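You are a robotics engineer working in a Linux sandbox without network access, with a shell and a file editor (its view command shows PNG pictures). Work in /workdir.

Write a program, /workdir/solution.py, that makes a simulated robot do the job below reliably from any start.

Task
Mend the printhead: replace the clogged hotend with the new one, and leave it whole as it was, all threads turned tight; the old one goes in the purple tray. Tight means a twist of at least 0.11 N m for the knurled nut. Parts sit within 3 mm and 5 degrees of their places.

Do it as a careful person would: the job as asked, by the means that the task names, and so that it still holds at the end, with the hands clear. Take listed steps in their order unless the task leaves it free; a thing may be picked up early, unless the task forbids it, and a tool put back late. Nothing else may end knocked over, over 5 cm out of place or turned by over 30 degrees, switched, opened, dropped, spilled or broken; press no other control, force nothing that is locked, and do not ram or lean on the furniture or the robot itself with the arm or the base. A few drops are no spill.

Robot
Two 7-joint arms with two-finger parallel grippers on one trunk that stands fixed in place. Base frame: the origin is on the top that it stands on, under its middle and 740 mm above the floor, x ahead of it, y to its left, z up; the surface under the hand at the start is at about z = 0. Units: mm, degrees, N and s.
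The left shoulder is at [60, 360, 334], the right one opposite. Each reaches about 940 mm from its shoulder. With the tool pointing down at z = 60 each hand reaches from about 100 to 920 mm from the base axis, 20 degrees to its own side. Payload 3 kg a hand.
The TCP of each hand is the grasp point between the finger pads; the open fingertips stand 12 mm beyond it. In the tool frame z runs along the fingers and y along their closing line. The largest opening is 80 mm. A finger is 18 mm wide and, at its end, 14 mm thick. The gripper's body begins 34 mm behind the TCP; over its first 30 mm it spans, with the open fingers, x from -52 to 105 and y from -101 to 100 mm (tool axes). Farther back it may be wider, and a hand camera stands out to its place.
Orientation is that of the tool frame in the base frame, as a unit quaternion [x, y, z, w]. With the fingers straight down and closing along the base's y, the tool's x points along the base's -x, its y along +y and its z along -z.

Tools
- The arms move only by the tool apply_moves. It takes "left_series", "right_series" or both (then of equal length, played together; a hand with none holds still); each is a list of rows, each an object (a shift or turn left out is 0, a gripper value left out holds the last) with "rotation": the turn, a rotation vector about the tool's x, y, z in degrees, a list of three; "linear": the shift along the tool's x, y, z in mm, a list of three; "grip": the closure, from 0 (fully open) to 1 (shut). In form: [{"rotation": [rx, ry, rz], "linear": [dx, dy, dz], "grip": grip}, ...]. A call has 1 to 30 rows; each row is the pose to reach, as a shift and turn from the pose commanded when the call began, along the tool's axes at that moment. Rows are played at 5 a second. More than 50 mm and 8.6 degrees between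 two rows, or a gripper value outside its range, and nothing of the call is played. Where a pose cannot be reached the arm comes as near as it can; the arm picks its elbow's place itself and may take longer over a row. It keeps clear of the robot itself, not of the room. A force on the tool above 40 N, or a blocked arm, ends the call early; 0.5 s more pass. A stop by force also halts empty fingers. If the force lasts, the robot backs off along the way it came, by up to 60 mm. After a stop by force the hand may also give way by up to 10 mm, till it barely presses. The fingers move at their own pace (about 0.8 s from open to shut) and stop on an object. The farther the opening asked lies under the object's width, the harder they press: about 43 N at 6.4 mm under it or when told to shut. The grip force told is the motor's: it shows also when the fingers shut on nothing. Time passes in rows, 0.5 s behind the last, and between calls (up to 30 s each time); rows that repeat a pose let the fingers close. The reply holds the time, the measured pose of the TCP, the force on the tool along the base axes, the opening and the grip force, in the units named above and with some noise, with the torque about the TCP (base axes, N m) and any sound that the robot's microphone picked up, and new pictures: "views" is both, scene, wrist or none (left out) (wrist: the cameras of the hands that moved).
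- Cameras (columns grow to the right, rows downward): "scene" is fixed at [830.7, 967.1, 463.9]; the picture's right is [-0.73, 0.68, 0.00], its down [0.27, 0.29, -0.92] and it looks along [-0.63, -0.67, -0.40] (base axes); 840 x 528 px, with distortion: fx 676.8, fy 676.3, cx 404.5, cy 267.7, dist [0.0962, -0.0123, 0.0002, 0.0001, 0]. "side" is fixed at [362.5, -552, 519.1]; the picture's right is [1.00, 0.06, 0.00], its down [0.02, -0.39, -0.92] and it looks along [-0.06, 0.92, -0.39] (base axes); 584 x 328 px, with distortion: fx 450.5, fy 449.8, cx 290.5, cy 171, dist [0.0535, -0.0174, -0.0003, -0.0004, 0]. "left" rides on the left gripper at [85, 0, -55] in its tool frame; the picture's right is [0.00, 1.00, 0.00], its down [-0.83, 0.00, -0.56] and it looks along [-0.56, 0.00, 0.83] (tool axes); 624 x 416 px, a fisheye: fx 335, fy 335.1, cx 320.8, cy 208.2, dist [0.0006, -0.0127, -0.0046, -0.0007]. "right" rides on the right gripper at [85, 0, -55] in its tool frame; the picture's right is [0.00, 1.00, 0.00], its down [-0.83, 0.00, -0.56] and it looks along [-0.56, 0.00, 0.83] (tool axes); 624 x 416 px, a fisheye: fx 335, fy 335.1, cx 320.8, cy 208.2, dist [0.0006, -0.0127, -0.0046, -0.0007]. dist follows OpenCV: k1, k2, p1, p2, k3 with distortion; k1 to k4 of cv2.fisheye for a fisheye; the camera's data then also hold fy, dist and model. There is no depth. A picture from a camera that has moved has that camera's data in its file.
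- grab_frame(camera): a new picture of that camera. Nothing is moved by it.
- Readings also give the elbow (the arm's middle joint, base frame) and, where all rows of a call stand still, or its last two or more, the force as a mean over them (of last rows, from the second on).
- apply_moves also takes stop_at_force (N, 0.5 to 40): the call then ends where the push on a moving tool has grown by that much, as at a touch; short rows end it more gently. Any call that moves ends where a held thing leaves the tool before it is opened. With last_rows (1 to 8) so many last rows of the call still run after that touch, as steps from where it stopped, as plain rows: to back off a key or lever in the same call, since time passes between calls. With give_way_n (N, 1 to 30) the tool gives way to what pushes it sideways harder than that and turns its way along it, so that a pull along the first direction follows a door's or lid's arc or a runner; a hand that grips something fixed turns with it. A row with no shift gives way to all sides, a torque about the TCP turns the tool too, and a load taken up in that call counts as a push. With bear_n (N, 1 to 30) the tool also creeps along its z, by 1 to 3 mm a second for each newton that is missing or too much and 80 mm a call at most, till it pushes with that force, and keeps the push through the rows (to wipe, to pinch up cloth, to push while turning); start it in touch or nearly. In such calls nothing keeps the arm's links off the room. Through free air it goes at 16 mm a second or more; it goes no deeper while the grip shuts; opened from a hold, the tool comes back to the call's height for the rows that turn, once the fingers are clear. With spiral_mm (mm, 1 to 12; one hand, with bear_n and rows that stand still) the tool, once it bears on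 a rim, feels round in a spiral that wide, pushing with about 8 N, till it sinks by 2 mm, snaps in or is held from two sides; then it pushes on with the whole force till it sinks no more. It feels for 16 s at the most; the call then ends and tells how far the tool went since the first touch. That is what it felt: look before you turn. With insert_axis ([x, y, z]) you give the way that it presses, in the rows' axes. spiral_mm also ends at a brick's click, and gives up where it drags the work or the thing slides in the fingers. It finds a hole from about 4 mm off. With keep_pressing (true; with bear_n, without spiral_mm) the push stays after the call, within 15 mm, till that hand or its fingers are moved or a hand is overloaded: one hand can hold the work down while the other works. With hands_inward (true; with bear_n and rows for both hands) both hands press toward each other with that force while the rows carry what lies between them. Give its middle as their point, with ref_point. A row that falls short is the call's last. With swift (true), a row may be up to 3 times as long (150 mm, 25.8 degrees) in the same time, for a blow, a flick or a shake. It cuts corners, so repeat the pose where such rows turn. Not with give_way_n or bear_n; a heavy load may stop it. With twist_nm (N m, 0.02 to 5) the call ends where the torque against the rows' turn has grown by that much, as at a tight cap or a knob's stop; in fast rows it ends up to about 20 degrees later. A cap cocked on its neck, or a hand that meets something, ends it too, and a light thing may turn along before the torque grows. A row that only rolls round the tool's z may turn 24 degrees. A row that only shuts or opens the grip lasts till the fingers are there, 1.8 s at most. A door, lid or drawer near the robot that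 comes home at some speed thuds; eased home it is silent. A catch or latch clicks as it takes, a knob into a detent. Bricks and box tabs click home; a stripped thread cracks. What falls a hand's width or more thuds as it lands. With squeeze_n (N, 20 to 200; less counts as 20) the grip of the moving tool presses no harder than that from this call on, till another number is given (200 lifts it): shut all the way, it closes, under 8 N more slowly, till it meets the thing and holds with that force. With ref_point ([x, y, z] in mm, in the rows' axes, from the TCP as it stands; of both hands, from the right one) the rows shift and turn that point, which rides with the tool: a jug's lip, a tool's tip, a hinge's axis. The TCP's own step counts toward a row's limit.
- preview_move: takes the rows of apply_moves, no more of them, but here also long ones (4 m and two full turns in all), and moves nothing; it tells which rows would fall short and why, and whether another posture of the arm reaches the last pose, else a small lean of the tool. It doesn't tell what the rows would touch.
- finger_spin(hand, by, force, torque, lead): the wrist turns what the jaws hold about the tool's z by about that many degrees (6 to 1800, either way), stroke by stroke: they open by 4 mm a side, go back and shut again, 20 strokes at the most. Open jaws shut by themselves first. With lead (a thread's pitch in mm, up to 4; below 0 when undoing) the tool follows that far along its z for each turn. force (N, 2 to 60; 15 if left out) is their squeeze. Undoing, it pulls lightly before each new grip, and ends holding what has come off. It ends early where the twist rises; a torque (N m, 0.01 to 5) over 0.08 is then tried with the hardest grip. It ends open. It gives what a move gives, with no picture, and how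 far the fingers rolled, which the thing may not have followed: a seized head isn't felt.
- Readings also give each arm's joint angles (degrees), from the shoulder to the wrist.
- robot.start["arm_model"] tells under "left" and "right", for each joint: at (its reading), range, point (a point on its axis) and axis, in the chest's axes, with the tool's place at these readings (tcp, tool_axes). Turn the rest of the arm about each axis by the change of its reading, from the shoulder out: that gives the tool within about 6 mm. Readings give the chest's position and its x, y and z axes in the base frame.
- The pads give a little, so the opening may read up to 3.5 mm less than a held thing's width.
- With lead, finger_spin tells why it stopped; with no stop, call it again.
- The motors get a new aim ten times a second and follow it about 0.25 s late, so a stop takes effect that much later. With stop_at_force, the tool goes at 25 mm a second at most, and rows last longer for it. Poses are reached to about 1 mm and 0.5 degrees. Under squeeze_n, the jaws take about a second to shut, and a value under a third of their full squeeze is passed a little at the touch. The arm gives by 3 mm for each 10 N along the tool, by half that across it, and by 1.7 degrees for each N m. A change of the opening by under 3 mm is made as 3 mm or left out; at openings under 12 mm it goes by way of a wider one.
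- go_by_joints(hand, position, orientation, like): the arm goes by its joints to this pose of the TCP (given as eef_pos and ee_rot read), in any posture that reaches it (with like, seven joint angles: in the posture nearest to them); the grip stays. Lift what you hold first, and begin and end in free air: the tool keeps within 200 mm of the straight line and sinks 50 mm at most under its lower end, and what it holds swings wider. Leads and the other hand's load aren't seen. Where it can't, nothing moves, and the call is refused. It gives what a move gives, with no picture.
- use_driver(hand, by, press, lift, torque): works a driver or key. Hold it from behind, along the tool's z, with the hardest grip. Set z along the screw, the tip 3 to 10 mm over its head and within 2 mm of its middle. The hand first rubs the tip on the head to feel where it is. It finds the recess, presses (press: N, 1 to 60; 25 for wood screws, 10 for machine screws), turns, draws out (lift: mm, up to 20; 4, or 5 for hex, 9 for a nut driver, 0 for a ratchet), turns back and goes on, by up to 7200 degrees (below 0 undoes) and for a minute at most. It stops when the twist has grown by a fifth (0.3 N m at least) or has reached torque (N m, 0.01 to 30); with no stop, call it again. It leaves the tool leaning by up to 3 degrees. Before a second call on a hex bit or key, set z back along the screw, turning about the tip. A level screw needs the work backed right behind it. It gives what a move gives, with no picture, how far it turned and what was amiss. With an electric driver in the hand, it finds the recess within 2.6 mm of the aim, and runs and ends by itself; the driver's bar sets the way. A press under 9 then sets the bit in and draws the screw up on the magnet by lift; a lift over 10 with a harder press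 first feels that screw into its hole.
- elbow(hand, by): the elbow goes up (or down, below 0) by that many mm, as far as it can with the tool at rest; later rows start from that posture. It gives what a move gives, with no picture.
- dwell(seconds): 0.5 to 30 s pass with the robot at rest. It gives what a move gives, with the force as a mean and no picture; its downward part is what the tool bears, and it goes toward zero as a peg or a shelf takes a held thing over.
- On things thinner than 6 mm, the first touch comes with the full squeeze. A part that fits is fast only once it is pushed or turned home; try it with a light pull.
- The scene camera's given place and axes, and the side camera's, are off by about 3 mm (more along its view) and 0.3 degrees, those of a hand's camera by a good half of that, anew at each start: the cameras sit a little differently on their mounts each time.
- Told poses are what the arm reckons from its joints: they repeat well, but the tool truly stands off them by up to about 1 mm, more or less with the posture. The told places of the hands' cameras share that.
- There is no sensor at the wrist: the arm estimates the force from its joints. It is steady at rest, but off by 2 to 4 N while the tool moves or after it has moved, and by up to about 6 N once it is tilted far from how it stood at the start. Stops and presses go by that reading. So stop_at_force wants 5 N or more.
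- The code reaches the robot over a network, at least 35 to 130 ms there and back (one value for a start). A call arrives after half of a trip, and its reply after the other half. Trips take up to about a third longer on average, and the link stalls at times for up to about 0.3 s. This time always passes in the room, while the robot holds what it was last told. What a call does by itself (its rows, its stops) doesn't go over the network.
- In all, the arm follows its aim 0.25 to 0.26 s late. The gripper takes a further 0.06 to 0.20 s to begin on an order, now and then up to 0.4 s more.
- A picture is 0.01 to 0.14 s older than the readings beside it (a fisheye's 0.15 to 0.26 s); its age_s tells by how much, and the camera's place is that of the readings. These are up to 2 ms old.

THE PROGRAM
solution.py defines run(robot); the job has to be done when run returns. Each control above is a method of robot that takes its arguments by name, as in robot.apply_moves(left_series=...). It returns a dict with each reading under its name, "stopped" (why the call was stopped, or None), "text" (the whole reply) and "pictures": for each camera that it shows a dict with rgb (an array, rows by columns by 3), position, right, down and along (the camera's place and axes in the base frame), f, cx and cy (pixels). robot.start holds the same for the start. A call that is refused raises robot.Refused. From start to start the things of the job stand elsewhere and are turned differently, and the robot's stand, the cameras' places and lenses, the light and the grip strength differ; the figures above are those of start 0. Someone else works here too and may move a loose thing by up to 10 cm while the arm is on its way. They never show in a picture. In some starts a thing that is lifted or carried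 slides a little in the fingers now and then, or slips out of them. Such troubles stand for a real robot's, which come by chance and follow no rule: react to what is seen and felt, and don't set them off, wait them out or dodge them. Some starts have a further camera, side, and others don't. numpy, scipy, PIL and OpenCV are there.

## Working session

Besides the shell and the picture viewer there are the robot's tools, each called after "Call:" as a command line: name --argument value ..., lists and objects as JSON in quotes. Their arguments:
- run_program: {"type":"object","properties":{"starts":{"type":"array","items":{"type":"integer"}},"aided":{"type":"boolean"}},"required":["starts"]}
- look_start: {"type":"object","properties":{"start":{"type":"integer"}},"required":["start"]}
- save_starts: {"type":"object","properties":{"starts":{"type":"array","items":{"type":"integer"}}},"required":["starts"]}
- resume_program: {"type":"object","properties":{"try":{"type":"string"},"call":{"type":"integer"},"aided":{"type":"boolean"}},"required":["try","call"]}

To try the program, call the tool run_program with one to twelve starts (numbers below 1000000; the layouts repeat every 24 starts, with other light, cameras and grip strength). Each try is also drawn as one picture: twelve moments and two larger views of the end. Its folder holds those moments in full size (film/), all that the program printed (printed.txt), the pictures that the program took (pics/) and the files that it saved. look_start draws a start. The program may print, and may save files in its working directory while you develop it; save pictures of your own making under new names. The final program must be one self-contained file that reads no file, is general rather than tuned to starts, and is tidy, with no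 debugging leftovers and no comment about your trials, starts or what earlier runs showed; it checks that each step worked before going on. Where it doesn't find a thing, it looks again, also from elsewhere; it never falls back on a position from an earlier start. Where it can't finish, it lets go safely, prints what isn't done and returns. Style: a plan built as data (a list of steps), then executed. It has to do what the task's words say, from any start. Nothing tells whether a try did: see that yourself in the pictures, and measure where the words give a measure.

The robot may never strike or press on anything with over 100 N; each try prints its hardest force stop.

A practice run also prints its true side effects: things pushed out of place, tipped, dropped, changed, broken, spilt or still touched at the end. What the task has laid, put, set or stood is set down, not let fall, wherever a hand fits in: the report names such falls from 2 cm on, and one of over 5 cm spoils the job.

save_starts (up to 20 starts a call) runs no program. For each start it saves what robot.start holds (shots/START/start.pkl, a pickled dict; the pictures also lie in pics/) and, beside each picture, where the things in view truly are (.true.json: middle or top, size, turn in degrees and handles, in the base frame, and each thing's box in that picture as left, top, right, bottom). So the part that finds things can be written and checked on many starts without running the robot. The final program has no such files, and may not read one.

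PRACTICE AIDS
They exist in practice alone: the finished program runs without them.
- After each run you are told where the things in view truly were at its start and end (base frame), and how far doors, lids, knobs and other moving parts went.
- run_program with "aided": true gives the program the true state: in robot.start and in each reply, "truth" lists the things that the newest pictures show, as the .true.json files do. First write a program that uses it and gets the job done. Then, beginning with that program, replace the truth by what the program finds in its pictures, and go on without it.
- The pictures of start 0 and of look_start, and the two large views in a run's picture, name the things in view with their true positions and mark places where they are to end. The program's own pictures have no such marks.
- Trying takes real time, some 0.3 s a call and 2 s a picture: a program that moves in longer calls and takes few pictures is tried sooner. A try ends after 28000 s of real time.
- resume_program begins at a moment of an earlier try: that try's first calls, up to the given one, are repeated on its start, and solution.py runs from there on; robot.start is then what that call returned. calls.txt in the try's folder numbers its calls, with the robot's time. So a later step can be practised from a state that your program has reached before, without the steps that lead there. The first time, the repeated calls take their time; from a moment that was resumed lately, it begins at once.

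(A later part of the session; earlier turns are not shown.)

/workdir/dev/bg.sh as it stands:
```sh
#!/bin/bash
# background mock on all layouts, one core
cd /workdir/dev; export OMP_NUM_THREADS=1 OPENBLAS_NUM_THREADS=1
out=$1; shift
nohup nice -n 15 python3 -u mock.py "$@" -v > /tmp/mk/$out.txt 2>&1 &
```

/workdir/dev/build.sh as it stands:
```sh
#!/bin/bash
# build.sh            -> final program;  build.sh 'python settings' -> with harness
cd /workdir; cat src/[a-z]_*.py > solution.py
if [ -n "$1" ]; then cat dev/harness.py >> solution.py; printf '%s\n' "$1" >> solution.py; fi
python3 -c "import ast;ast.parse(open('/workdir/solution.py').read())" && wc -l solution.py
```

View /workdir/runs/022_start218/film.png

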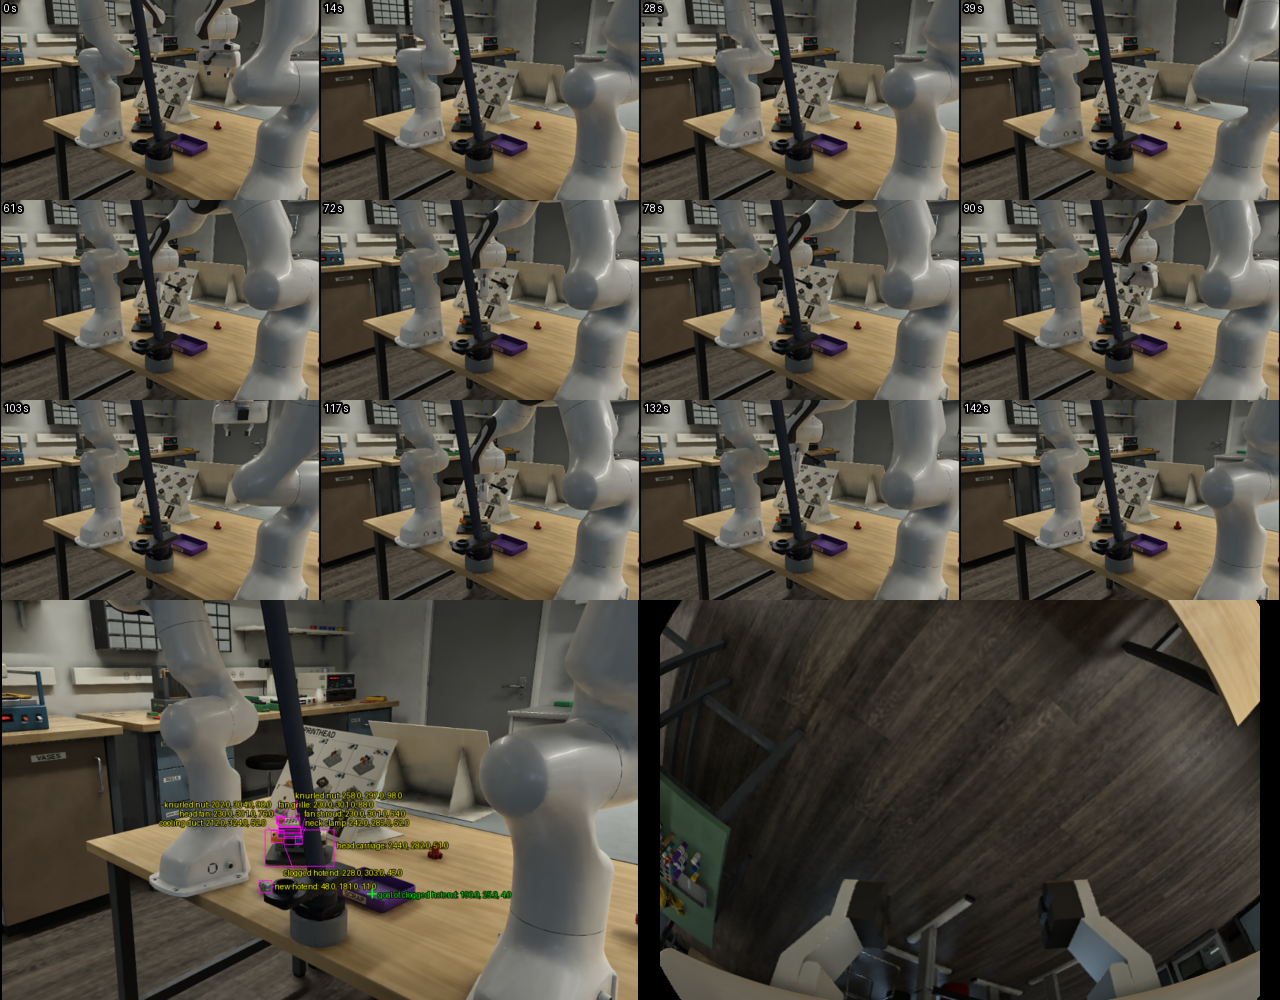

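```bash
cd /workdir; rm -rf /tmp/src_v5; cp -r src /tmp/src_v5; mkdir -p /tmp/mk; dev/bg.sh all5; dev/build.sh 'STOP = 99'
```

```text
2080 solution.py
```

Call:
run_program --starts '[242,243,240,259]' --aided true

```text
start 242: the program ran to its end; ended at 1014 s after 561 calls; force stops 0; side effects: none; picture: runs/023_start242/film.png
truly, at the start (base frame, mm): head carriage middle [242.0, 286.0, 51.0], turned -143.0 degrees; new hotend middle [48.0, 182.0, 11.0], turned -16.0 degrees; neck clamp middle [240.0, 289.0, 52.0], turned -143.0 degrees; cooling duct middle [210.0, 328.0, 52.0], turned -143.0 degrees; fan shroud middle [228.0, 305.0, 64.0], turned -143.0 degrees; head fan middle [228.0, 305.0, 76.0], turned -143.0 degrees; fan grille middle [228.0, 305.0, 88.0], turned -143.0 degrees; knurled nut middle [256.0, 301.0, 98.0], turned -143.0 degrees; knurled nut middle [200.0, 309.0, 98.0], turned -143.0 degrees; clogged hotend middle [226.0, 308.0, 45.0], turned -143.0 degrees; purple tray top [190.0, 25.0, 4.0], turned -93.0 degrees; sun gear middle [470.0, 45.0, 19.0], turned -94.0 degrees; leaflet middle [508.0, 417.0, 133.0], turned -101.0 degrees
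truly, at the end (base frame, mm): head carriage middle [248.0, 281.0, 51.0], turned -143.0 degrees; new hotend middle [232.0, 303.0, 45.0], turned -143.0 degrees; neck clamp middle [246.0, 285.0, 52.0], turned -143.0 degrees; cooling duct middle [216.0, 324.0, 52.0], turned -143.0 degrees; fan shroud middle [234.0, 300.0, 64.0], turned -143.0 degrees; head fan middle [234.0, 301.0, 76.0], turned -143.0 degrees; fan grille middle [235.0, 300.0, 88.0], turned -143.0 degrees; knurled nut middle [262.0, 296.0, 98.0], turned 5.0 degrees; knurled nut middle [206.0, 305.0, 98.0], turned -8.0 degrees; clogged hotend middle [192.0, 29.0, 15.0], turned 149.0 degrees; purple tray top [190.0, 25.0, 4.0], turned -93.0 degrees
Trying to leave the head where it stood: the right arm fell short
finished, real 6048 s, clock 1014

start 243: the program ran to its end; ended at 874 s after 457 calls; force stops 0; side effects: none; picture: runs/023_start243/film.png
truly, at the start (base frame, mm): head carriage middle [311.0, 512.0, 51.0], turned -107.0 degrees; new hotend middle [341.0, 315.0, 11.0], turned 131.0 degrees; neck clamp middle [307.0, 513.0, 52.0], turned -107.0 degrees; cooling duct middle [260.0, 527.0, 52.0], turned -107.0 degrees; fan shroud middle [288.0, 519.0, 64.0], turned -107.0 degrees; head fan middle [288.0, 519.0, 76.0], turned -107.0 degrees; fan grille middle [288.0, 519.0, 88.0], turned -107.0 degrees; knurled nut middle [313.0, 532.0, 98.0], turned -107.0 degrees; knurled nut middle [263.0, 506.0, 98.0], turned -107.0 degrees; clogged hotend middle [284.0, 520.0, 45.0], turned -107.0 degrees; purple tray top [81.0, 166.0, 4.0], turned -138.0 degrees; leaflet middle [533.0, 275.0, 133.0], turned -142.0 degrees; leaflet middle [793.0, -121.0, 133.0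], turned 45.0 degrees; sun gear middle [293.0, -18.0, 19.0], turned -140.0 degrees
truly, at the end (base frame, mm): head carriage middle [369.0, 614.0, 51.0], turned -108.0 degrees; new hotend middle [341.0, 315.0, 11.0], turned 131.0 degrees; neck clamp middle [562.0, 501.0, 7.0], turned -153.0 degrees; cooling duct middle [512.0, 685.0, 7.0], turned -19.0 degrees; fan shroud middle [202.0, 45.0, 5.0], turned -109.0 degrees; head fan middle [586.0, 598.0, 8.0], turned -64.0 degrees; fan grille middle [442.0, 429.0, 4.0], turned -154.0 degrees; knurled nut middle [514.0, 573.0, 6.0], turned -24.0 degrees; knurled nut middle [491.0, 502.0, 6.0], turned -88.0 degrees; clogged hotend middle [673.0, 65.0, 11.0], turned -158.0 degrees; purple tray top [81.0, 166.0, 4.0], turned -138.0 degrees; planet gear middle [-253.0, -228.0, 11.0], turned -135.0 degrees
Trying to put the clogged hotend in the purple tray: the old hotend is not where it was
Trying to put the clogged hotend in the purple tray: no hand gets at the old hotend
Trying to put the clogged hotend in the purple tray: the right arm finds no way
Trying to put the clogged hotend in the purple tray: the right arm finds no way
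Trying to put the clogged hotend in the purple tray: the old hotend is not where it seemed to be
Trying to put the clogged hotend in the purple tray: the fingers have not got the old hotend
Trying to put the clogged hotend in the purple tray: the fingers have not got the old hotend
Trying to put the clogged hotend in the purple tray: the old hotend is not where it seemed to be
FAILED at 10 put the clogged hotend in the purple tray

start 240: the program ran to its end; ended at 1110 s after 594 calls; force stops 1, the hardest at 40 N; side effects: none; picture: runs/023_start240/film.png
truly, at the start (base frame, mm): head carriage middle [350.0, 514.0, 51.0], turned -69.0 degrees; new hotend middle [226.0, 354.0, 11.0], turned 117.0 degrees; neck clamp middle [346.0, 513.0, 52.0], turned -69.0 degrees; cooling duct middle [300.0, 495.0, 52.0], turned -69.0 degrees; fan shroud middle [327.0, 505.0, 64.0], turned -69.0 degrees; head fan middle [327.0, 505.0, 76.0], turned -69.0 degrees; fan grille middle [327.0, 505.0, 88.0], turned -69.0 degrees; knurled nut middle [339.0, 531.0, 98.0], turned -69.0 degrees; knurled nut middle [316.0, 480.0, 98.0], turned -69.0 degrees; clogged hotend middle [324.0, 504.0, 45.0], turned -69.0 degrees; purple tray top [81.0, 166.0, 4.0], turned -138.0 degrees; leaflet middle [522.0, 178.0, 133.0], turned -151.0 degrees; sun gear middle [293.0, -18.0, 19.0], turned -140.0 degrees; leaflet middle [793.0, -121.0, 133.0], turned 45.0 degrees
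truly, at the end (base frame, mm): head carriage middle [424.0, 516.0, 51.0], turned -70.0 degrees; new hotend middle [390.0, 504.0, 46.0], turned -70.0 degrees; neck clamp middle [666.0, 532.0, 7.0], turned 155.0 degrees; cooling duct middle [574.0, 636.0, 7.0], turned 155.0 degrees; fan shroud middle [593.0, 459.0, 5.0], turned -160.0 degrees; head fan middle [378.0, 677.0, 8.0], turned 20.0 degrees; fan grille middle [499.0, 388.0, 4.0], turned -115.0 degrees; knurled nut middle [594.0, 555.0, 6.0], turned 71.0 degrees; knurled nut middle [402.0, 364.0, 6.0], turned 71.0 degrees; purple tray top [81.0, 166.0, 4.0], turned -138.0 degrees; leaflet middle [522.0, 178.0, 133.0], turned -151.0 degrees
Trying to put the clogged hotend in the purple tray: the old hotend slipped out of the fingers
Trying to put in the new hotend: the new hotend does not sit in its place
Trying to put in the new hotend: stopped in row 1 (left hand): the force on the tool passed its limit at 40 N (the readings are from after the stop); the commanded pose is now the measured one
Trying to put in the new hotend: the new hotend slipped out of the fingers
Trying to put in the new hotend: the new hotend is not where it was
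Trying to put in the new hotend: the new hotend is not where it was
Trying to put in the new hotend: the new hotend is not where it was
Trying to put in the new hotend: the new hotend is not where it was
Trying to put in the new hotend: the new hotend is not where it was
FAILED at 11 put in the new hotend

start 259: the program ran to its end; ended at 1439 s after 772 calls; force stops 0; side effects: none; picture: runs/023_start259/film.png
truly, at the start (base frame, mm): head carriage middle [321.0, 479.0, 51.0], turned -99.0 degrees; new hotend middle [166.0, 289.0, 11.0], turned -72.0 degrees; neck clamp middle [317.0, 480.0, 52.0], turned -99.0 degrees; cooling duct middle [269.0, 487.0, 52.0], turned -99.0 degrees; fan shroud middle [297.0, 483.0, 64.0], turned -99.0 degrees; head fan middle [297.0, 483.0, 76.0], turned -99.0 degrees; fan grille middle [297.0, 483.0, 88.0], turned -99.0 degrees; knurled nut middle [320.0, 500.0, 98.0], turned -99.0 degrees; knurled nut middle [275.0, 466.0, 98.0], turned -99.0 degrees; clogged hotend middle [294.0, 484.0, 45.0], turned -99.0 degrees; purple tray top [81.0, 166.0, 4.0], turned -138.0 degrees; leaflet middle [504.0, 187.0, 133.0], turned -117.0 degrees; sun gear middle [293.0, -18.0, 19.0], turned -140.0 degrees; leaflet middle [793.0, -121.0, 133.0], turned 45.0 degrees
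truly, at the end (base frame, mm): head carriage middle [323.0, 482.0, 51.0], turned -100.0 degrees; new hotend middle [297.0, 487.0, 45.0], turned -100.0 degrees; neck clamp middle [319.0, 483.0, 52.0], turned -100.0 degrees; cooling duct middle [272.0, 490.0, 52.0], turned -100.0 degrees; fan shroud middle [299.0, 486.0, 64.0], turned 170.0 degrees; head fan middle [300.0, 486.0, 76.0], turned -100.0 degrees; fan grille middle [300.0, 486.0, 88.0], turned -100.0 degrees; knurled nut middle [323.0, 502.0, 98.0], turned -3.0 degrees; knurled nut middle [277.0, 470.0, 98.0], turned 15.0 degrees; clogged hotend middle [77.0, 167.0, 15.0], turned -140.0 degrees; purple tray top [81.0, 166.0, 4.0], turned -138.0 degrees
Trying to put in the new hotend: the right arm fell short
Trying to put on the shroud: the shroud sat askew in the fingers
finished, real 7169 s, clock 1439
```

```bash
cd /workdir/runs; cat /tmp/mk/all5.txt | grep -E "^[0-9]|Trying" | cut -c1-170; awk '/==== step 10/,0' 023_start243/log.txt | cut -c1-175 | head -90
```

```text
0 OK  ['left'] sim 822 calls 429 swings 86 pics 61 strokes 42 cpu 158 max 48 leaflet 29 (find the things) slid [79. -4.]
1 OK  ['right'] sim 659 calls 355 swings 56 pics 53 strokes 42 cpu 119 max 27 leaflet 54 (undo the front nut) slid 
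2 OK  ['right'] sim 737 calls 415 swings 69 pics 59 strokes 58 cpu 86 max 18 leaflet 31 (put on the cooling duct) slid [ 35. -75.]
3 OK  ['left'] sim 801 calls 441 swings 98 pics 61 strokes 42 cpu 138 max 40 leaflet 26 (put on the cooling duct) slid [ 61. 102.]
4 OK  ['right'] sim 655 calls 350 swings 51 pics 53 strokes 42 cpu 56 max 11 leaflet 40 (take off the fan) slid 
5 OK  ['left'] sim 736 calls 400 swings 89 pics 54 strokes 42 cpu 115 max 47 leaflet 51 (put on the cooling duct) slid 
      Trying to take off the shroud: the left arm fell short x1
6 OK  ['right'] sim 792 calls 449 swings 108 pics 55 strokes 71 cpu 79 max 19 leaflet 27 (put on the shroud) slid 
7 OK  ['left'] sim 793 calls 428 swings 85 pics 61 strokes 42 cpu 170 max 55 leaflet 20 (put in the new hotend) slid [  2. 119.]
8 OK  ['right'] sim 646 calls 350 swings 51 pics 53 strokes 42 cpu 67 max 14 leaflet 50 (find the things) slid 
9 OK  ['right'] sim 739 calls 444 swings 62 pics 53 strokes 125 cpu 93 max 37 leaflet 35 (find the things) slid 
10 OK  ['right'] sim 645 calls 352 swings 53 pics 53 strokes 42 cpu 70 max 13 leaflet 36 (put on the neck clamp) slid 
11 OK  ['left'] sim 774 calls 426 swings 83 pics 61 strokes 42 cpu 164 max 61 leaflet 39 (put in the new hotend) slid [37. 71.]
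12 OK  ['left'] sim 777 calls 429 swings 86 pics 61 strokes 42 cpu 158 max 38 leaflet 49 (put the clogged hotend in the purple tray) slid [101.  56.]
13 OK  ['left'] sim 699 calls 386 swings 87 pics 53 strokes 42 cpu 102 max 46 leaflet 51 (put on the neck clamp) slid 
14 OK  ['left'] sim 716 calls 406 swings 80 pics 54 strokes 64 cpu 101 max 45 leaflet 80 (put on the cooling duct) slid 
      Trying to undo the rear nut: the hand has no room to turn x1
15 OK  ['right'] sim 649 calls 352 swings 53 pics 53 strokes 42 cpu 67 max 13 leaflet 71 (take off the grille) slid 
16 OK  ['right'] sim 686 calls 373 swings 61 pics 55 strokes 42 cpu 80 max 18 leaflet 37 (take off the cooling duct) slid 
17 OK  ['right'] sim 683 calls 372 swings 60 pics 55 strokes 42 cpu 99 max 26 leaflet 46 (put on the cooling duct) slid 
18 OK  ['left'] sim 759 calls 412 swings 82 pics 59 strokes 42 cpu 124 max 42 leaflet 43 (put the clogged hotend in the purple tray) slid [69. 37.]
19 OK  ['left'] sim 792 calls 438 swings 93 pics 62 strokes 42 cpu 138 max 38 leaflet 48 (put on the fan) slid [103.  54.]
20 OK  ['right'] sim 744 calls 401 swings 84 pics 57 strokes 42 cpu 121 max 56 leaflet inf (None) slid [39. 71.]
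21 OK  ['right'] sim 648 calls 350 swings 51 pics 53 strokes 42 cpu 68 max 17 leaflet 52 (put on the neck clamp) slid 
22 OK  ['right'] sim 655 calls 349 swings 50 pics 53 strokes 42 cpu 92 max 18 leaflet 41 (take the hands away) slid 
23 OK  ['right'] sim 688 calls 379 swings 67 pics 55 strokes 42 cpu 70 max 14 leaflet 66 (take off the grille) slid 
==== step 10 put the clogged hotend in the purple tray after call 242 clock 466.7 real 2272
244 468.4  0+ 3s l rise<travel<approach [561.3 501.3 155.2] n4 e[-0.1 -0.6 -0.2] F [0 1 0] w 61.5 0.0 [-44  13  28 133 -10  36 -72]
245 470.2  0+ 4s l go<swing<travel [345.7 622.  155.3] e[-0.5  0.5  0.3] F [-1 -2  2] w 61.5 0.0 [-43  -7   0 158   1  29 -58]
247 471.0  0+ 2s l move<over<unseat [345.8 621.  132.1] n1 e[ 0.2 -0.6 -0.2] F [2 0 2] w 61.5 0.1 [-42  -3   0 159   0  24 -58]
248 472.1  0+ 2s l grip<look<over [345.8 621.4 132.1] n1 e[ 0.3 -0.2 -0.2] F [1 1 2] w 29.6 0.0 [-42  -3   0 159   0  24 -58]
      pic 27 look<over<unseat
        match follow_head carriage q 0.75 [ 0.41  0.26  0.    0.    0.   -0.  ] true d[-0.4 -0.5] dz -0.1 dyaw -0.8 tilt 0
250 473.1  0+ 2s l move<straddle<unseat [345.7 621.5 132.1] n1 e[ 0.7  0.3 -0.2] F [1 1 2] w 29.6 0.1 [-42  -3   0 159   0  24 -58]
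251 477.6  0+ 9s l feel<straddle<unseat [346.2 620.9  55.4] n20 e[ 0.  -0.2  0. ] F [0 1 2] w 29.6 0.0 [-42  12   0 157   0  10 -58]
252 478.6  0+ 3s l grip<close_on<unseat [346.1 620.8  55.3] n1 e[ 0.1 -0.3  0.1] F [0 0 2] w 20.7 17.3 [-42  12   0 157   0  10 -58]
253 481.9  0+10s l feel<unseat<discard [346.  621.4 115.1] n14 e[0.4 0.2 0.3] F [ 0 -1  1] w 20.7 17.1 [-42   0   0 159   0  21 -58]
255 483.1  0+ 4s l rise<unseat<discard [346.  621.1 155. ] n2 e[ 0.3 -0.1 -0. ] F [-1  0  0] w 20.7 16.9 [-42  -7  -1 158   0  29 -58]
256 515.0 53+78s l go<swing<travel [488.1 498.1 450.3] e[-0.  -0.5  0.3] F [-1  1 -1] w 20.7 16.8 [-18 -20   0 122   0  78 -51]
257 517.6  0+ 9s l go<swing<travel [364.   28.6 450. ] e[-0.5 -0.   0. ] F [ 0 -1  1] w 20.7 16.8 [ 48 -20   0 122   0  78 -34]
258 519.7  0+ 5s l go<swing<travel [585.6  21.2 154.8] e[ 0.   0.1 -0.2] F [-1  0  1] w 20.7 16.9 [ 45  27 -13 110   8  44 -33]
260 520.5  0+ 2s l move<lower<set_down [585.7  21.1 155.1] n1 e[-0.1  0.1 -0.1] F [-1 -1  1] w 20.7 16.6 [ 45  27 -13 110   8  44 -33]
261 521.6  0+ 3s l move<lower<set_down [585.5  21.1  53.3] n3 e[ 0.  -0.1 -0. ] F [-1  0 -1] w 20.7 17.0 [ 43  38 -10 109  11  34 -35]
262 524.4  0+10s l feel<lower<set_down [586.5  20.8  22.7] n11 e[-0.8  0.6 -1.9] F [-1 -1  5] w 20.7 17.3 [ 43  42 -10 108  13  32 -36]
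263 525.8  0+ 3s l grip<let_go<set_down [586.6  21.2  22.6] n1 e[-0.5  0.9 -1.8] F [-1 -1  1] w 30.8 0.1 [ 43  42 -10 108  13  32 -36]
264 526.7  0+ 2s l move<set_down<take [585.2  20.5  58.8] n1 e[-0.4 -0.7  0. ] F [0 0 1] w 30.8 0.2 [ 44  37 -11 109  12  35 -35]
265 527.5  0+ 2s l grip<look<set_down [585.4  20.8  58.5] n1 e[-0.2 -0.3  0.3] F [0 1 1] w 30.8 0.0 [ 44  37 -11 109  12  35 -35]
      pic 28 look<set_down<take
        match best old hotend q 0.72 [-0.78 -1.12  0.27  0.    0.   -0.54] true d[0.2 0.3] dz 0.2 dyaw 0.2 tilt 0
268 529.2  0+ 4s l rise<travel<travel [585.4  21.5 155.2] n4 e[ 0.4  0.  -0.2] F [ 0 -1  0] w 30.8 0.0 [ 45  26 -13 110   8  44 -33]
269 531.5  0+ 6s l go<swing<travel [379.8  43.3 450.1] e[-0.1 -0.2  0.1] F [0 0 1] w 30.8 0.1 [ 46 -20  -1 123   0  77 -32]
270 534.5  0+ 7s l go<swing<travel [541.3 550.4 476.6] e[ 0.3 -1.   0.2] F [-1  0 -1] w 30.8 0.1 [ -7  -8 -16 105   3  83 -23]
271 538.0  0+ 9s l go<swing<travel [-99.6 932.6 503.4] e[ 0.6  0.2 -0.7] F [-1  1  2] w 30.8 0.1 [-78   9 -32  83   8  91 -11]
272 539.6  0+ 3s l go<swing<travel [-415.3  757.8  519.4] e[-0.4 -0.7 -0.6] F [-1  0  0] w 30.8 0.0 [-107   17  -41   73   11   94   -6]
273 542.1  0+ 6s r go<swing<travel [ 174.5 -918.   492.5] e[ 2.9  1.1 -0.2] dq[-4. -0.  5.  0. -0. -0.  1.] F [-2  0  0] w 80.1 0.1 [-59   3 -22  91   7  88 -34]
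274 545.5  0+ 8s r go<swing<travel [ 545.2 -314.8  467.1] e[ 0.1 -1.1  0.3] F [1 0 0] w 80.1 0.0 [ 10 -13  -6 113   2  81 -71]
275 547.3  0+ 4s r go<swing<travel [395.1 -60.4 450. ] e[-0.5 -0.2  0. ] F [ 0 -2  0] w 80.1 0.1 [ 42 -20   0 122   0  78 -86]
276 550.1  0+ 6s r go<swing<travel [590.4  25.7 175.9] e[-0.6 -0.   0.1] F [-1  0  0] w 80.1 0.0 [ 40  28  -5 104   3  46 -86]
277 551.0  0+ 2s r go<swing<travel [586.9  22.4 155.2] e[-0.1  0.3  0.2] F [1 0 0] w 80.1 0.0 [ 42  30  -7 104   5  46 -87]
279 552.2  0+ 4s r move<hover<visit [587.4  21.9  54.4] n3 e[ 0.4 -0.3 -0.5] F [ 0 -1  0] w 36.4 0.0 [ 40  41  -5 103   6  36 -87]
280 552.9  0+ 2s r grip<look<hover [587.   21.6  54.1] n1 e[ 0.5  0.2 -0.2] F [ 0 -1  0] w 36.4 0.1 [ 40  41  -5 103   6  36 -87]
      pic 29 look<hover<visit
        match best old hotend q 0.06 [-4.73 -4.22 -0.67  0.    0.    1.68] true d[-85.8 -33.9] dz -0.8 dyaw 8.9 tilt 0
        match best old hotend q 0.09 [ 4.92 -0.81  0.45  0.    0.    4.49] true d[-92.7 -41.7] dz -2.6 dyaw 11.7 tilt 0
        match best old hotend q 0.06 [ 1.74  0.27 -0.3   0.    0.    3.99] true d[-89.3 -41. ] dz 2.6 dyaw 11.2 tilt 0
        match best old hotend q 0.05 [-4.37  3.75  0.43  0.    0.    8.24] true d[-82.5 -41.2] dz -5.7 dyaw 15.4 tilt 0
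        match best old hotend q 0.07 [2.93 4.29 0.07 0.   0.   8.  ] true d[-88.6 -45.3] dz 6.0 dyaw 15.2 tilt 0
        sightings old hotend [([675.0, 59.0, -0.0], -140)]
        match best old hotend q 0.20 [ 0.2  -4.81 -0.32  0.    0.   -2.6 ] true d[-2.9 -0.1] dz -0.4 dyaw 15.4 tilt 0
        match best old hotend q 0.21 [ 2.8   3.79 -0.08  0.    0.   -3.18] true d[ 0.6 -8.3] dz -3.2 dyaw 14.8 tilt 0
        match best old hotend q 0.20 [-0.16  2.5   0.79  0.    0.    1.43] true d[ 1.9 -5.6] dz 3.7 dyaw 19.4 tilt 0
        match best old hotend q 0.21 [ 3.6  -3.91  0.31  0.    0.    5.98] true d[-5.3 -3.3] dz -5.8 dyaw 24.0 tilt 0
        match best old hotend q 0.17 [ 4.81  4.75  0.28  0.    0.   -5.52] true d[ -0.2 -10.2] dz 6.2 dyaw 12.5 tilt 0
        match best old hotend q 0.07 [1.75 0.04 0.17 0.   0.   2.1 ] true d[-81.3 -40.8] dz 0.1 dyaw 9.3 tilt 0
        match best old hotend q 0.08 [-1.36 -4.89  0.31  0.    0.   -6.05] true d[-80.6 -34.7] dz -2.8 dyaw 1.1 tilt 0
        match best old hotend q 0.09 [-2.91 -1.98  0.84  0.    0.   -6.63] true d[-77.8 -36.5] dz 3.8 dyaw 0.6 tilt 0
        match best old hotend q 0.05 [ 4.04 -5.43 -0.37  0.    0.    8.39] true d[-86.3 -37.3] dz -6.5 dyaw 15.6 tilt 0
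        match best old hotend q 0.05 [-3.56  3.41 -0.15  0.    0.   -3.34] true d[-74.8 -41. ] dz 5.8 dyaw 3.8 tilt 0
        match best old hotend q 0.05 [-3.75 -3.56 -1.12  0.    0.   -7.9 ] true d[-81.8 -27.8] dz -1.2 dyaw -0.7 tilt 0
        match best old hotend q 0.08 [-2.2   0.02 -0.07  0.    0.    5.71] true d[-82.1 -32. ] dz -3.2 dyaw 12.9 tilt 0
        match best old hotend q 0.10 [-3.1   2.97 -0.82  0.    0.   -7.73] true d[-79.2 -33.8] dz 2.1 dyaw -0.5 tilt 0
        match best old hotend q 0.06 [-2.61 -4.52 -0.03  0.    0.    6.56] true d[-84.  -27.9] dz -6.1 dyaw 13.7 tilt 0
        match best old hotend q 0.06 [-3.05  3.33 -0.37  0.    0.   -6.78] true d[-79.1 -34.1] dz 5.5 dyaw 0.4 tilt 0
        match best old hotend q 0.07 [-3.5   4.59  0.72  0.    0.    5.62] true d[-86.7 -35.4] dz 0.6 dyaw 12.8 tilt 0
        match best old hotend q 0.07 [-5.13 -2.89  0.39  0.    0.    7.79] true d[-89.1 -28.1] dz -2.7 dyaw 15.0 tilt 0
        match best old hotend q 0.08 [-3.64  0.86 -0.17  0.    0.    5.92] true d[-88.4 -32.1] dz 2.7 dyaw 13.1 tilt 0
        match best old hotend q 0.07 [0.71 2.43 0.43 0.   0.   4.  ] true d[-91.4 -35.5] dz -5.7 dyaw 11.2 tilt 0
        match best old hotend q 0.05 [-2.07 -5.34  0.05  0.    0.   -1.94] true d[-92.4 -27.2] dz 6.0 dyaw 5.2 tilt 0
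        match best old hotend q 0.04 [-0.56 -1.29 -0.29  0.    0.   -1.66] true d[-95.8 -38.4] dz -0.4 dyaw 5.5 tilt 0
        match best old hotend q 0.03 [ 3.13 -0.27 -0.16  0.    0.   -0.6 ] true d[-98.6 -41.1] dz -3.2 dyaw 6.6 tilt 0
        match best old hotend q 0.08 [4.86 1.64 0.9  0.   0.   8.36] true d[-99.6 -43.9] dz 3.8 dyaw 15.5 tilt 0
        match best old hotend q 0.03 [ 2.78 -0.52  0.44  0.    0.   -4.21] true d[-98.2 -40.6] dz -5.6 dyaw 3.0 tilt 0
        match best old hotend q 0.06 [ 3.92 -0.05  0.4   0.    0.    7.96] true d[-99.6 -42. ] dz 6.3 dyaw 15.1 tilt 0
        match best old hotend q 0.04 [ 3.72 -5.13 -0.16  0.    0.   -6.41] true d[-97.1 -43.9] dz -0.2 dyaw 0.8 tilt 0
        match best old hotend q 0.04 [3.42 3.4  0.33 0.   0.   1.85] true d[-93.2 -51.4] dz -2.8 dyaw 9.0 tilt 0
        match best old hotend q 0.07 [ 4.76  3.87 -0.09  0.    0.    7.45] true d[-94.4 -52.7] dz 2.8 dyaw 14.6 tilt 0
        match best old hotend q 0.09 [-0.89  0.3   0.44  0.    0.   -3.98] true d[-90.6 -46.5] dz -5.6 dyaw 3.2 tilt 0
        match best old hotend q 0.06 [ 4.94  0.31 -0.66  0.    0.    6.33] true d[-96.2 -49.6] dz 5.3 dyaw 13.5 tilt 0
        match best old hotend q 0.09 [-4.31 -3.52  0.24  0.    0.   -1.86] true d[-81.6 -41.5] dz 0.2 dyaw 5.3 tilt 0
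        match best old hotend q 0.04 [1.   5.19 0.04 0.   0.   8.14] true d[-82.5 -52. ] dz -3.0 dyaw 15.3 tilt 0
        match best old hotend q 0.07 [3.41 2.02 0.15 0.   0.   2.9 ] true d[-85.9 -50.3] dz 3.1 dyaw 10.1 tilt 0
        match best old hotend q 0.04 [0.44 3.67 0.26 0.   0.   7.94] true d[-82.7 -50.4] dz -5.8 dyaw 15.1 tilt 0
        match best old hotend q 0.05 [-2.3  -5.23 -0.39  0.    0.   -5.09] true d[-84.  -40.9] dz 5.5 dyaw 2.1 tilt 0
        match best old hotend q 0.19 [-3.51 -4.97 -0.84  0.    0.   -9.3 ] true d[ 1.  -1.9] dz -0.9 dyaw 5.5 tilt 0
        match best old hotend q 0.14 [-1.67 -4.51 -0.42  0.    0.   -9.1 ] true d[-0.3 -3.4] dz -3.5 dyaw 5.7 tilt 0
        match best old hotend q 0.17 [-0.4  -1.3   0.37  0.    0.   -2.92] true d[ 0.3 -6.9] dz 3.3 dyaw 11.9 tilt 0
        match best old hotend q 0.20 [-2.1  -4.74 -0.12  0.    0.   -8.64] true d[-0.1 -3. ] dz -6.2 dyaw 6.2 tilt 0
        match best old hotend q 0.18 [2.05 0.57 0.12 0.   0.   0.7 ] true d[ -0.7 -10. ] dz 6.0 dyaw 15.5 tilt 0
!!! Trying to put the clogged hotend in the purple tray: the old hotend is not where it was
283 556.3  0+ 3s r rise<back_off<_run_code [586.5  21.8 155. ] n5 e[0.  0.6 0. ] F [ 0  0 -1] w 36.4 0.0 [ 42  30  -7 104   5  46 -87]
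284 557.4  0+ 2s r go<swing<travel [590.5  25.5 176.7] e[-0.2  0.2  0.3] F [0 0 0] w 36.4 0.0 [ 42  28  -6 104   5  46 -86]
285 559.5  0+ 4s r go<swing<travel [393.7 -59.1 449.8] e[-0.7 -0.2 -0.2] F [0 0 0] w 36.4 0.1 [ 44 -20  -1 123   0  77 -86]
286 562.5  0+ 6s r go<swing<travel [ 534.6 -565.3  476.5] e[0.1 0.7 0. ] F [0 0 0] w 36.4 0.1 [ -9  -7 -15 105   3  83 -58]
287 565.3  0+ 6s r go<swing<travel [-106.3 -930.4  504.1] e[-0.5  0.4  0.2] dq[ 3.  0. -3.  0.  0.  0. -0.] F [ 0 -1  1] w 36.4 0.0 [-76  10 -35  83   9  91 -22]
288 567.7  0+ 4s r go<swing<travel [-413.4 -760.1  519.7] e[ 1.5 -1.6 -0.3] F [0 0 0] w 36.4 0.1 [-107   17  -42   73   11   94   -6]
289 570.0  0+ 5s l go<swing<travel [159.9 973.5 485.9] e[2.8 0.  0.2] F [0 1 1] w 30.8 0.0 [-59   8 -25  88   7  79   8]
```

```bash
cd /workdir/runs; awk '/^!!! Trying/{f=1} f' 023_start243/log.txt | grep -vE "go<swing|match best|rise<" | cut -c1-175 | head -80; ls 023_start243 | grep shot | wc -l; cat ../dev/shots.py | head -40
```

```text
!!! Trying to put the clogged hotend in the purple tray: the old hotend is not where it was
293 577.5  0+ 3s l grip<look<find [545.7  22.4 229.7] n1 e[-0.7  0.3  0.3] F [0 1 2] w 80.1 0.1 [ 34  14   0 116   0  50  35]
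      pic 30 look<find<examine
296 580.5  0+ 2s l grip<look<find [565.7 -13.4 230. ] n1 e[-0.6  0.7  0. ] F [ 0 -1  0] w 80.1 0.1 [ 44  20  -8 108   4  53  94]
      pic 31 look<find<examine
299 585.7  0+ 1s l grip<look<find [547.6 -45.6 220.4] n1 e[ 0.4 -0.2 -0. ] F [0 1 0] w 80.1 0.0 [ 44  27   3  99 -32  68 -57]
      pic 32 look<find<examine
        sightings old hotend [([676.0, 62.0, -0.0], -150), ([345.0, 218.0, -0.0], 120), ([676.0, 59.0, -0.0], -150), ([480.0, -235.0, -0.0], -160)]
!!! Trying to put the clogged hotend in the purple tray: no hand gets at the old hotend
304 595.9  0+ 2s l grip<look<survey [258.6 785.7 429.8] n1 e[ 0.1 -0.1  0.3] F [ 0 -1  0] w 80.1 0.1 [-44   8 -22  92   2 115  -2]
      pic 33 look<survey<find
307 598.5  0+ 1s l grip<look<survey [585.8 551.3 429.4] n1 e[ 0.2 -0.1  0.7] F [ 0 -2  0] w 80.1 0.1 [-16  18  -5  77   1 110  -1]
      pic 34 look<survey<find
310 602.6  0+ 2s l grip<look<survey [449.5 134.6 429.9] n1 e[-0.1 -0.5  0.1] F [-1  0  3] w 80.1 0.0 [ 19   8  12  94  -1 119   1]
      pic 35 look<survey<find
316 615.5  0+ 2s r grip<look<survey [ 428.2 -727.7  429.7] n1 e[-0.5  0.4  0.1] F [-1  0  0] w 36.4 0.1 [-31  10 -16  89   2 106  -2]
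      pic 36 look<survey<find
319 618.4  0+ 1s r grip<look<survey [ 677.4 -413.8  429.9] n1 e[0.2 0.2 0.2] F [0 0 0] w 36.4 0.2 [ -6  36   2  50  -1 119   0]
      pic 37 look<survey<find
322 621.3  0+ 2s r grip<look<survey [ 429.  -101.6  430.5] n1 e[-0.   0.  -0.7] F [2 0 0] w 36.4 0.0 [ 21   8  15  93  -1 119   2]
      pic 38 look<survey<find
        sightings old hotend [([-380.0, -360.0, -0.0], 110), ([-368.0, -352.0, -0.0], 110), ([344.0, 788.0, -0.0], -40), ([344.0, 788.0, -0.0], -50)]
!!! Trying to put the clogged hotend in the purple tray: the right arm finds no way
!!! Trying to put the clogged hotend in the purple tray: the right arm finds no way
328 660.9  0+ 5s r move<hover<inspect [-380.  -359.9   74. ] n3 e[ 0.1  0.  -0.1] F [ 0 -1  0] w 64.4 0.1 [130  21  43 146 -39  23 -82]
329 661.7  0+ 3s r grip<look<hover [-379.9 -360.    73.9] n1 e[-0.   0.1  0. ] F [ 0 -1  0] w 64.4 0.1 [130  21  44 146 -39  23 -82]
      pic 39 look<hover<inspect
        identified False old hotend side [1] yaw 110 true d[-1049.7  -423.8] dz -0.1 dyaw -92.0 tilt 0
335 673.9  0+ 5s r move<hover<inspect [-380.5 -360.2   74. ] n3 e[-0.3  0.5 -0.1] F [1 0 0] w 64.4 0.0 [130  21  43 146 -37  23  67]
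336 674.7  0+ 3s r grip<look<hover [-380.  -360.4   73.9] n1 e[0.3 0.3 0. ] F [-1 -1  0] w 64.4 0.0 [130  21  43 146 -38  23  67]
      pic 40 look<hover<inspect
        identified False old hotend side [0] yaw 110 true d[-1049.7  -423.8] dz -0.1 dyaw -92.0 tilt 0
342 688.1  0+ 4s r move<hover<inspect [-379.5 -359.8   73.5] n3 e[-0.5  0.   0.4] F [0 0 0] w 64.4 0.0 [ 123   24   50  145  -45   26 -168]
343 688.9  0+ 3s r grip<look<hover [-379.6 -359.8   73.9] n1 e[-0.4  0.1  0. ] F [0 0 1] w 64.4 0.1 [ 122   24   50  145  -45   26 -168]
      pic 41 look<hover<inspect
        identified False old hotend side [1] yaw 110 true d[-1049.7  -423.8] dz -0.1 dyaw -92.0 tilt 0
!!! Trying to put the clogged hotend in the purple tray: the old hotend is not where it seemed to be
361 739.0  0+ 3s l grip<look<find [-429.4 -273.3  211.2] n1 e[-0.3  0.6  0.2] F [-1 -1  2] w 80.1 0.1 [138  55 -14  55  -3  66  71]
      pic 42 look<find<examine
364 742.5  0+ 3s l grip<look<find [-329.9 -274.1  210.7] n1 e[-0.5  0.4  0.7] F [-2 -1  2] w 80.1 0.1 [140  37 -22  91  19  40  -9]
      pic 43 look<find<examine
368 747.1  0+ 2s l grip<look<find [-419.1 -292.3  219.7] n1 e[0.1 0.  0.6] F [ 0 -1  0] w 80.1 0.1 [138  53 -12  60 -22  60 -98]
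      pic 44 look<find<examine
        sightings old hotend [([-551.0, -119.0, -0.0], 30), ([-295.0, -434.0, -0.0], 40), ([-383.0, -363.0, -0.0], 120), ([-383.0, -363.0, -0.0], 120)]
372 755.2  0+ 6s l move<hover<inspect [-551.2 -118.9   74.3] n3 e[ 0.3  0.  -0.4] F [-2 -1  1] w 63.9 0.0 [138  62   7  59  -8  59 -95]
373 755.9  0+ 3s l grip<look<hover [-551.2 -119.    74.3] n1 e[ 0.4  0.1 -0.4] F [-1 -1  1] w 63.9 0.0 [138  62   7  59  -8  59 -95]
      pic 45 look<hover<inspect
        identified False old hotend side [1] yaw 30 true d[-1222.6  -186.6] dz -0.1 dyaw -172.0 tilt 0
379 766.1  0+ 4s l move<hover<inspect [-551.6 -119.    74.8] n3 e[-0.5 -0.  -0.9] F [-1 -1  2] w 63.9 0.1 [140  62   3  60  -3  58  24]
380 766.8  0+ 3s l grip<look<hover [-550.9 -118.7   74. ] n1 e[ 0.1  0.4 -0.1] F [-1 -1  2] w 63.9 0.1 [140  62   3  60  -3  58  24]
      pic 46 look<hover<inspect
        identified False old hotend side [0] yaw 30 true d[-1222.6  -186.6] dz -0.1 dyaw -172.0 tilt 0
386 779.2  0+ 5s l move<hover<inspect [-551.3 -118.7   74.4] n3 e[ 0.  -0.1 -0.5] F [ 0 -1  2] w 63.9 0.0 [ 132   63   17   59  -18   60 -181]
387 780.0  0+ 3s l grip<look<hover [-551.  -118.6   74.1] n1 e[-0.3 -0.2 -0.2] F [ 0 -1  2] w 63.9 0.0 [ 132   63   17   59  -18   60 -181]
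      pic 47 look<hover<inspect
        identified False old hotend side [0] yaw 30 true d[-1222.6  -186.6] dz -0.1 dyaw -172.0 tilt 0
393 799.3  0+ 5s l grip<rescue<examine [-569.2  -86.7  155. ] n1 e[-0.2  0.  -0. ] F [ 0 -1  3] w 42.0 0.0 [144  53   1  63  -1  64  95]
394 800.0  0+ 3s l move<straddle<rescue [-569.2  -86.7  155. ] n1 e[-0.2  0.  -0. ] F [ 0 -1  3] w 42.0 0.2 [144  53   1  63   0  64  95]
395 805.4  0+19s l feel<straddle<rescue [-568.9  -86.7   61.4] n24 e[-0.4  0.3 -0.5] F [-1  0  1] w 42.0 0.1 [144  62   1  62  -1  57  95]
396 806.6  0+ 4s l grip<close_on<rescue [-568.8  -86.7   61.3] n1 e[-0.4  0.3 -0.4] F [-1  0  1] w 18.0 0.1 [144  62   1  62  -1  57  95]
397 807.5  0+ 3s l grip<close_on<rescue [-568.8  -86.7   61.3] n1 e[-0.4  0.3 -0.4] F [-1  0  1] w 32.0 0.2 [144  62   1  62  -1  57  95]
!!! Trying to put the clogged hotend in the purple tray: the fingers have not got the old hotend
402 812.3  0+ 5s l move<hover<inspect [-569.4  -86.3  118.8] n1 e[ 0.3 -0.   0.1] F [ 0 -1  2] w 63.9 0.0 [142  56   4  63  -4  61  66]
403 813.1  0+ 3s l grip<look<hover [-569.4  -86.3  118.9] n1 e[ 0.3 -0.   0. ] F [ 0 -1  2] w 63.9 0.0 [142  56   4  63  -4  61  66]
      pic 48 look<hover<inspect
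        identified False old hotend side [0] yaw 40 true d[-1240.1  -154.3] dz 44.9 dyaw -162.0 tilt 0
409 822.1  0+ 3s l move<hover<inspect [-570.2  -87.1  121.1] n1 e[-0.6  0.8 -2.2] F [-1  0  1] w 63.9 0.1 [141  56   5  63  -5  61 -53]
410 822.9  0+ 3s l grip<look<hover [-569.1  -86.5  119. ] n1 e[ 0.2 -0.2 -0.1] F [-1 -1  0] w 63.9 0.0 [141  56   5  63  -5  61 -53]
      pic 49 look<hover<inspect
        identified False old hotend side [1] yaw 40 true d[-1240.1  -154.3] dz 44.9 dyaw -162.0 tilt 0
416 831.2  0+ 3s l move<hover<inspect [-569.8  -86.5  119.2] n1 e[ 0.3  0.4 -0.3] F [0 1 1] w 63.9 0.1 [ 141   56    6   63   -6   61 -173]
417 832.0  0+ 3s l grip<look<hover [-569.6  -86.4  118.6] n1 e[0.1 0.3 0.3] F [0 1 0] w 63.9 0.0 [ 141   56    6   63   -6   61 -173]
      pic 50 look<hover<inspect
        identified False old hotend side [0] yaw 40 true d[-1240.1  -154.3] dz 44.9 dyaw -162.0 tilt 0
423 844.0  0+ 4s l grip<rescue<examine [-604.9  -70.6  154.7] n1 e[-0.3 -0.3  0.3] F [ 0 -1  1] w 42.0 0.1 [ 141   61   12   50  -11   70 -159]
424 844.8  0+ 3s l move<straddle<rescue [-604.9  -70.6  154.6] n1 e[-0.3 -0.3  0.4] F [ 0 -1  1] w 42.0 0.0 [ 141   61   12   50  -11   70 -159]
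425 849.0  0+15s l feel<straddle<rescue [-605.   -70.8   88.3] n18 e[-0.1 -0.4  0.6] F [-1  0  1] w 42.0 0.2 [ 141   67   12   49  -12   65 -159]
426 850.0  0+ 4s l grip<close_on<rescue [-605.   -70.9   88.8] n1 e[ 0.  -0.5  0.1] F [-1  0  1] w 18.0 0.1 [ 141   67   12   49  -12   65 -159]
427 851.0  0+ 4s l grip<close_on<rescue [-605.   -70.9   88.7] n1 e[ 0.  -0.5  0.2] F [-1  0  1] w 32.0 0.2 [ 141   67   12   49  -12   65 -159]
!!! Trying to put the clogged hotend in the purple tray: the fingers have not got the old hotend
53
import sys,pickle,cv2,numpy as np
def shot(run,name): return pickle.load(open(f'/workdir/runs/{run}/shot_{name}.pkl','rb'))
def sheet(ims,names,cols,out='/tmp/m.png'):
    ims=[np.ascontiguousarray(i) for i in ims]
    for i,n in zip(ims,names): cv2.putText(i,str(n),(4,16),0,0.55,(255,255,0),1)
    h=max(i.shape[0] for i in ims); w=max(i.shape[1] for i in ims)
    W=np.zeros((h*((len(ims)+cols-1)//cols),w*cols,3),np.uint8)
    for k,i in enumerate(ims): W[k//cols*h:k//cols*h+i.shape[0],k%cols*w:k%cols*w+i.shape[1]]=i
    cv2.imwrite(out,W[...,::-1])
def gam(im,g=0.65): return (255*(im/255.)**g).astype(np.uint8)
if __name__=='__main__':
    run,cols,sc,crop=sys.argv[1:5]; x0,y0,x1,y1=map(int,crop.split(','))
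    names=sys.argv[5:]
    ims=[cv2.resize(gam(shot(n.split(':')[0] if ':' in n else run,n.split(':')[-1])['pic']['rgb'][y0:y1,x0:x1]),None,fx=float(sc),fy=float(sc),interpolation=cv2.INTER_CUBIC) for n in names]
    sheet(ims,names,int(cols))
```

```bash
cd /workdir; python3 dev/shots.py 023_start243 3 0.75 0,0,624,416 29 30 31 32 37 39
```

```text
(no output)
```

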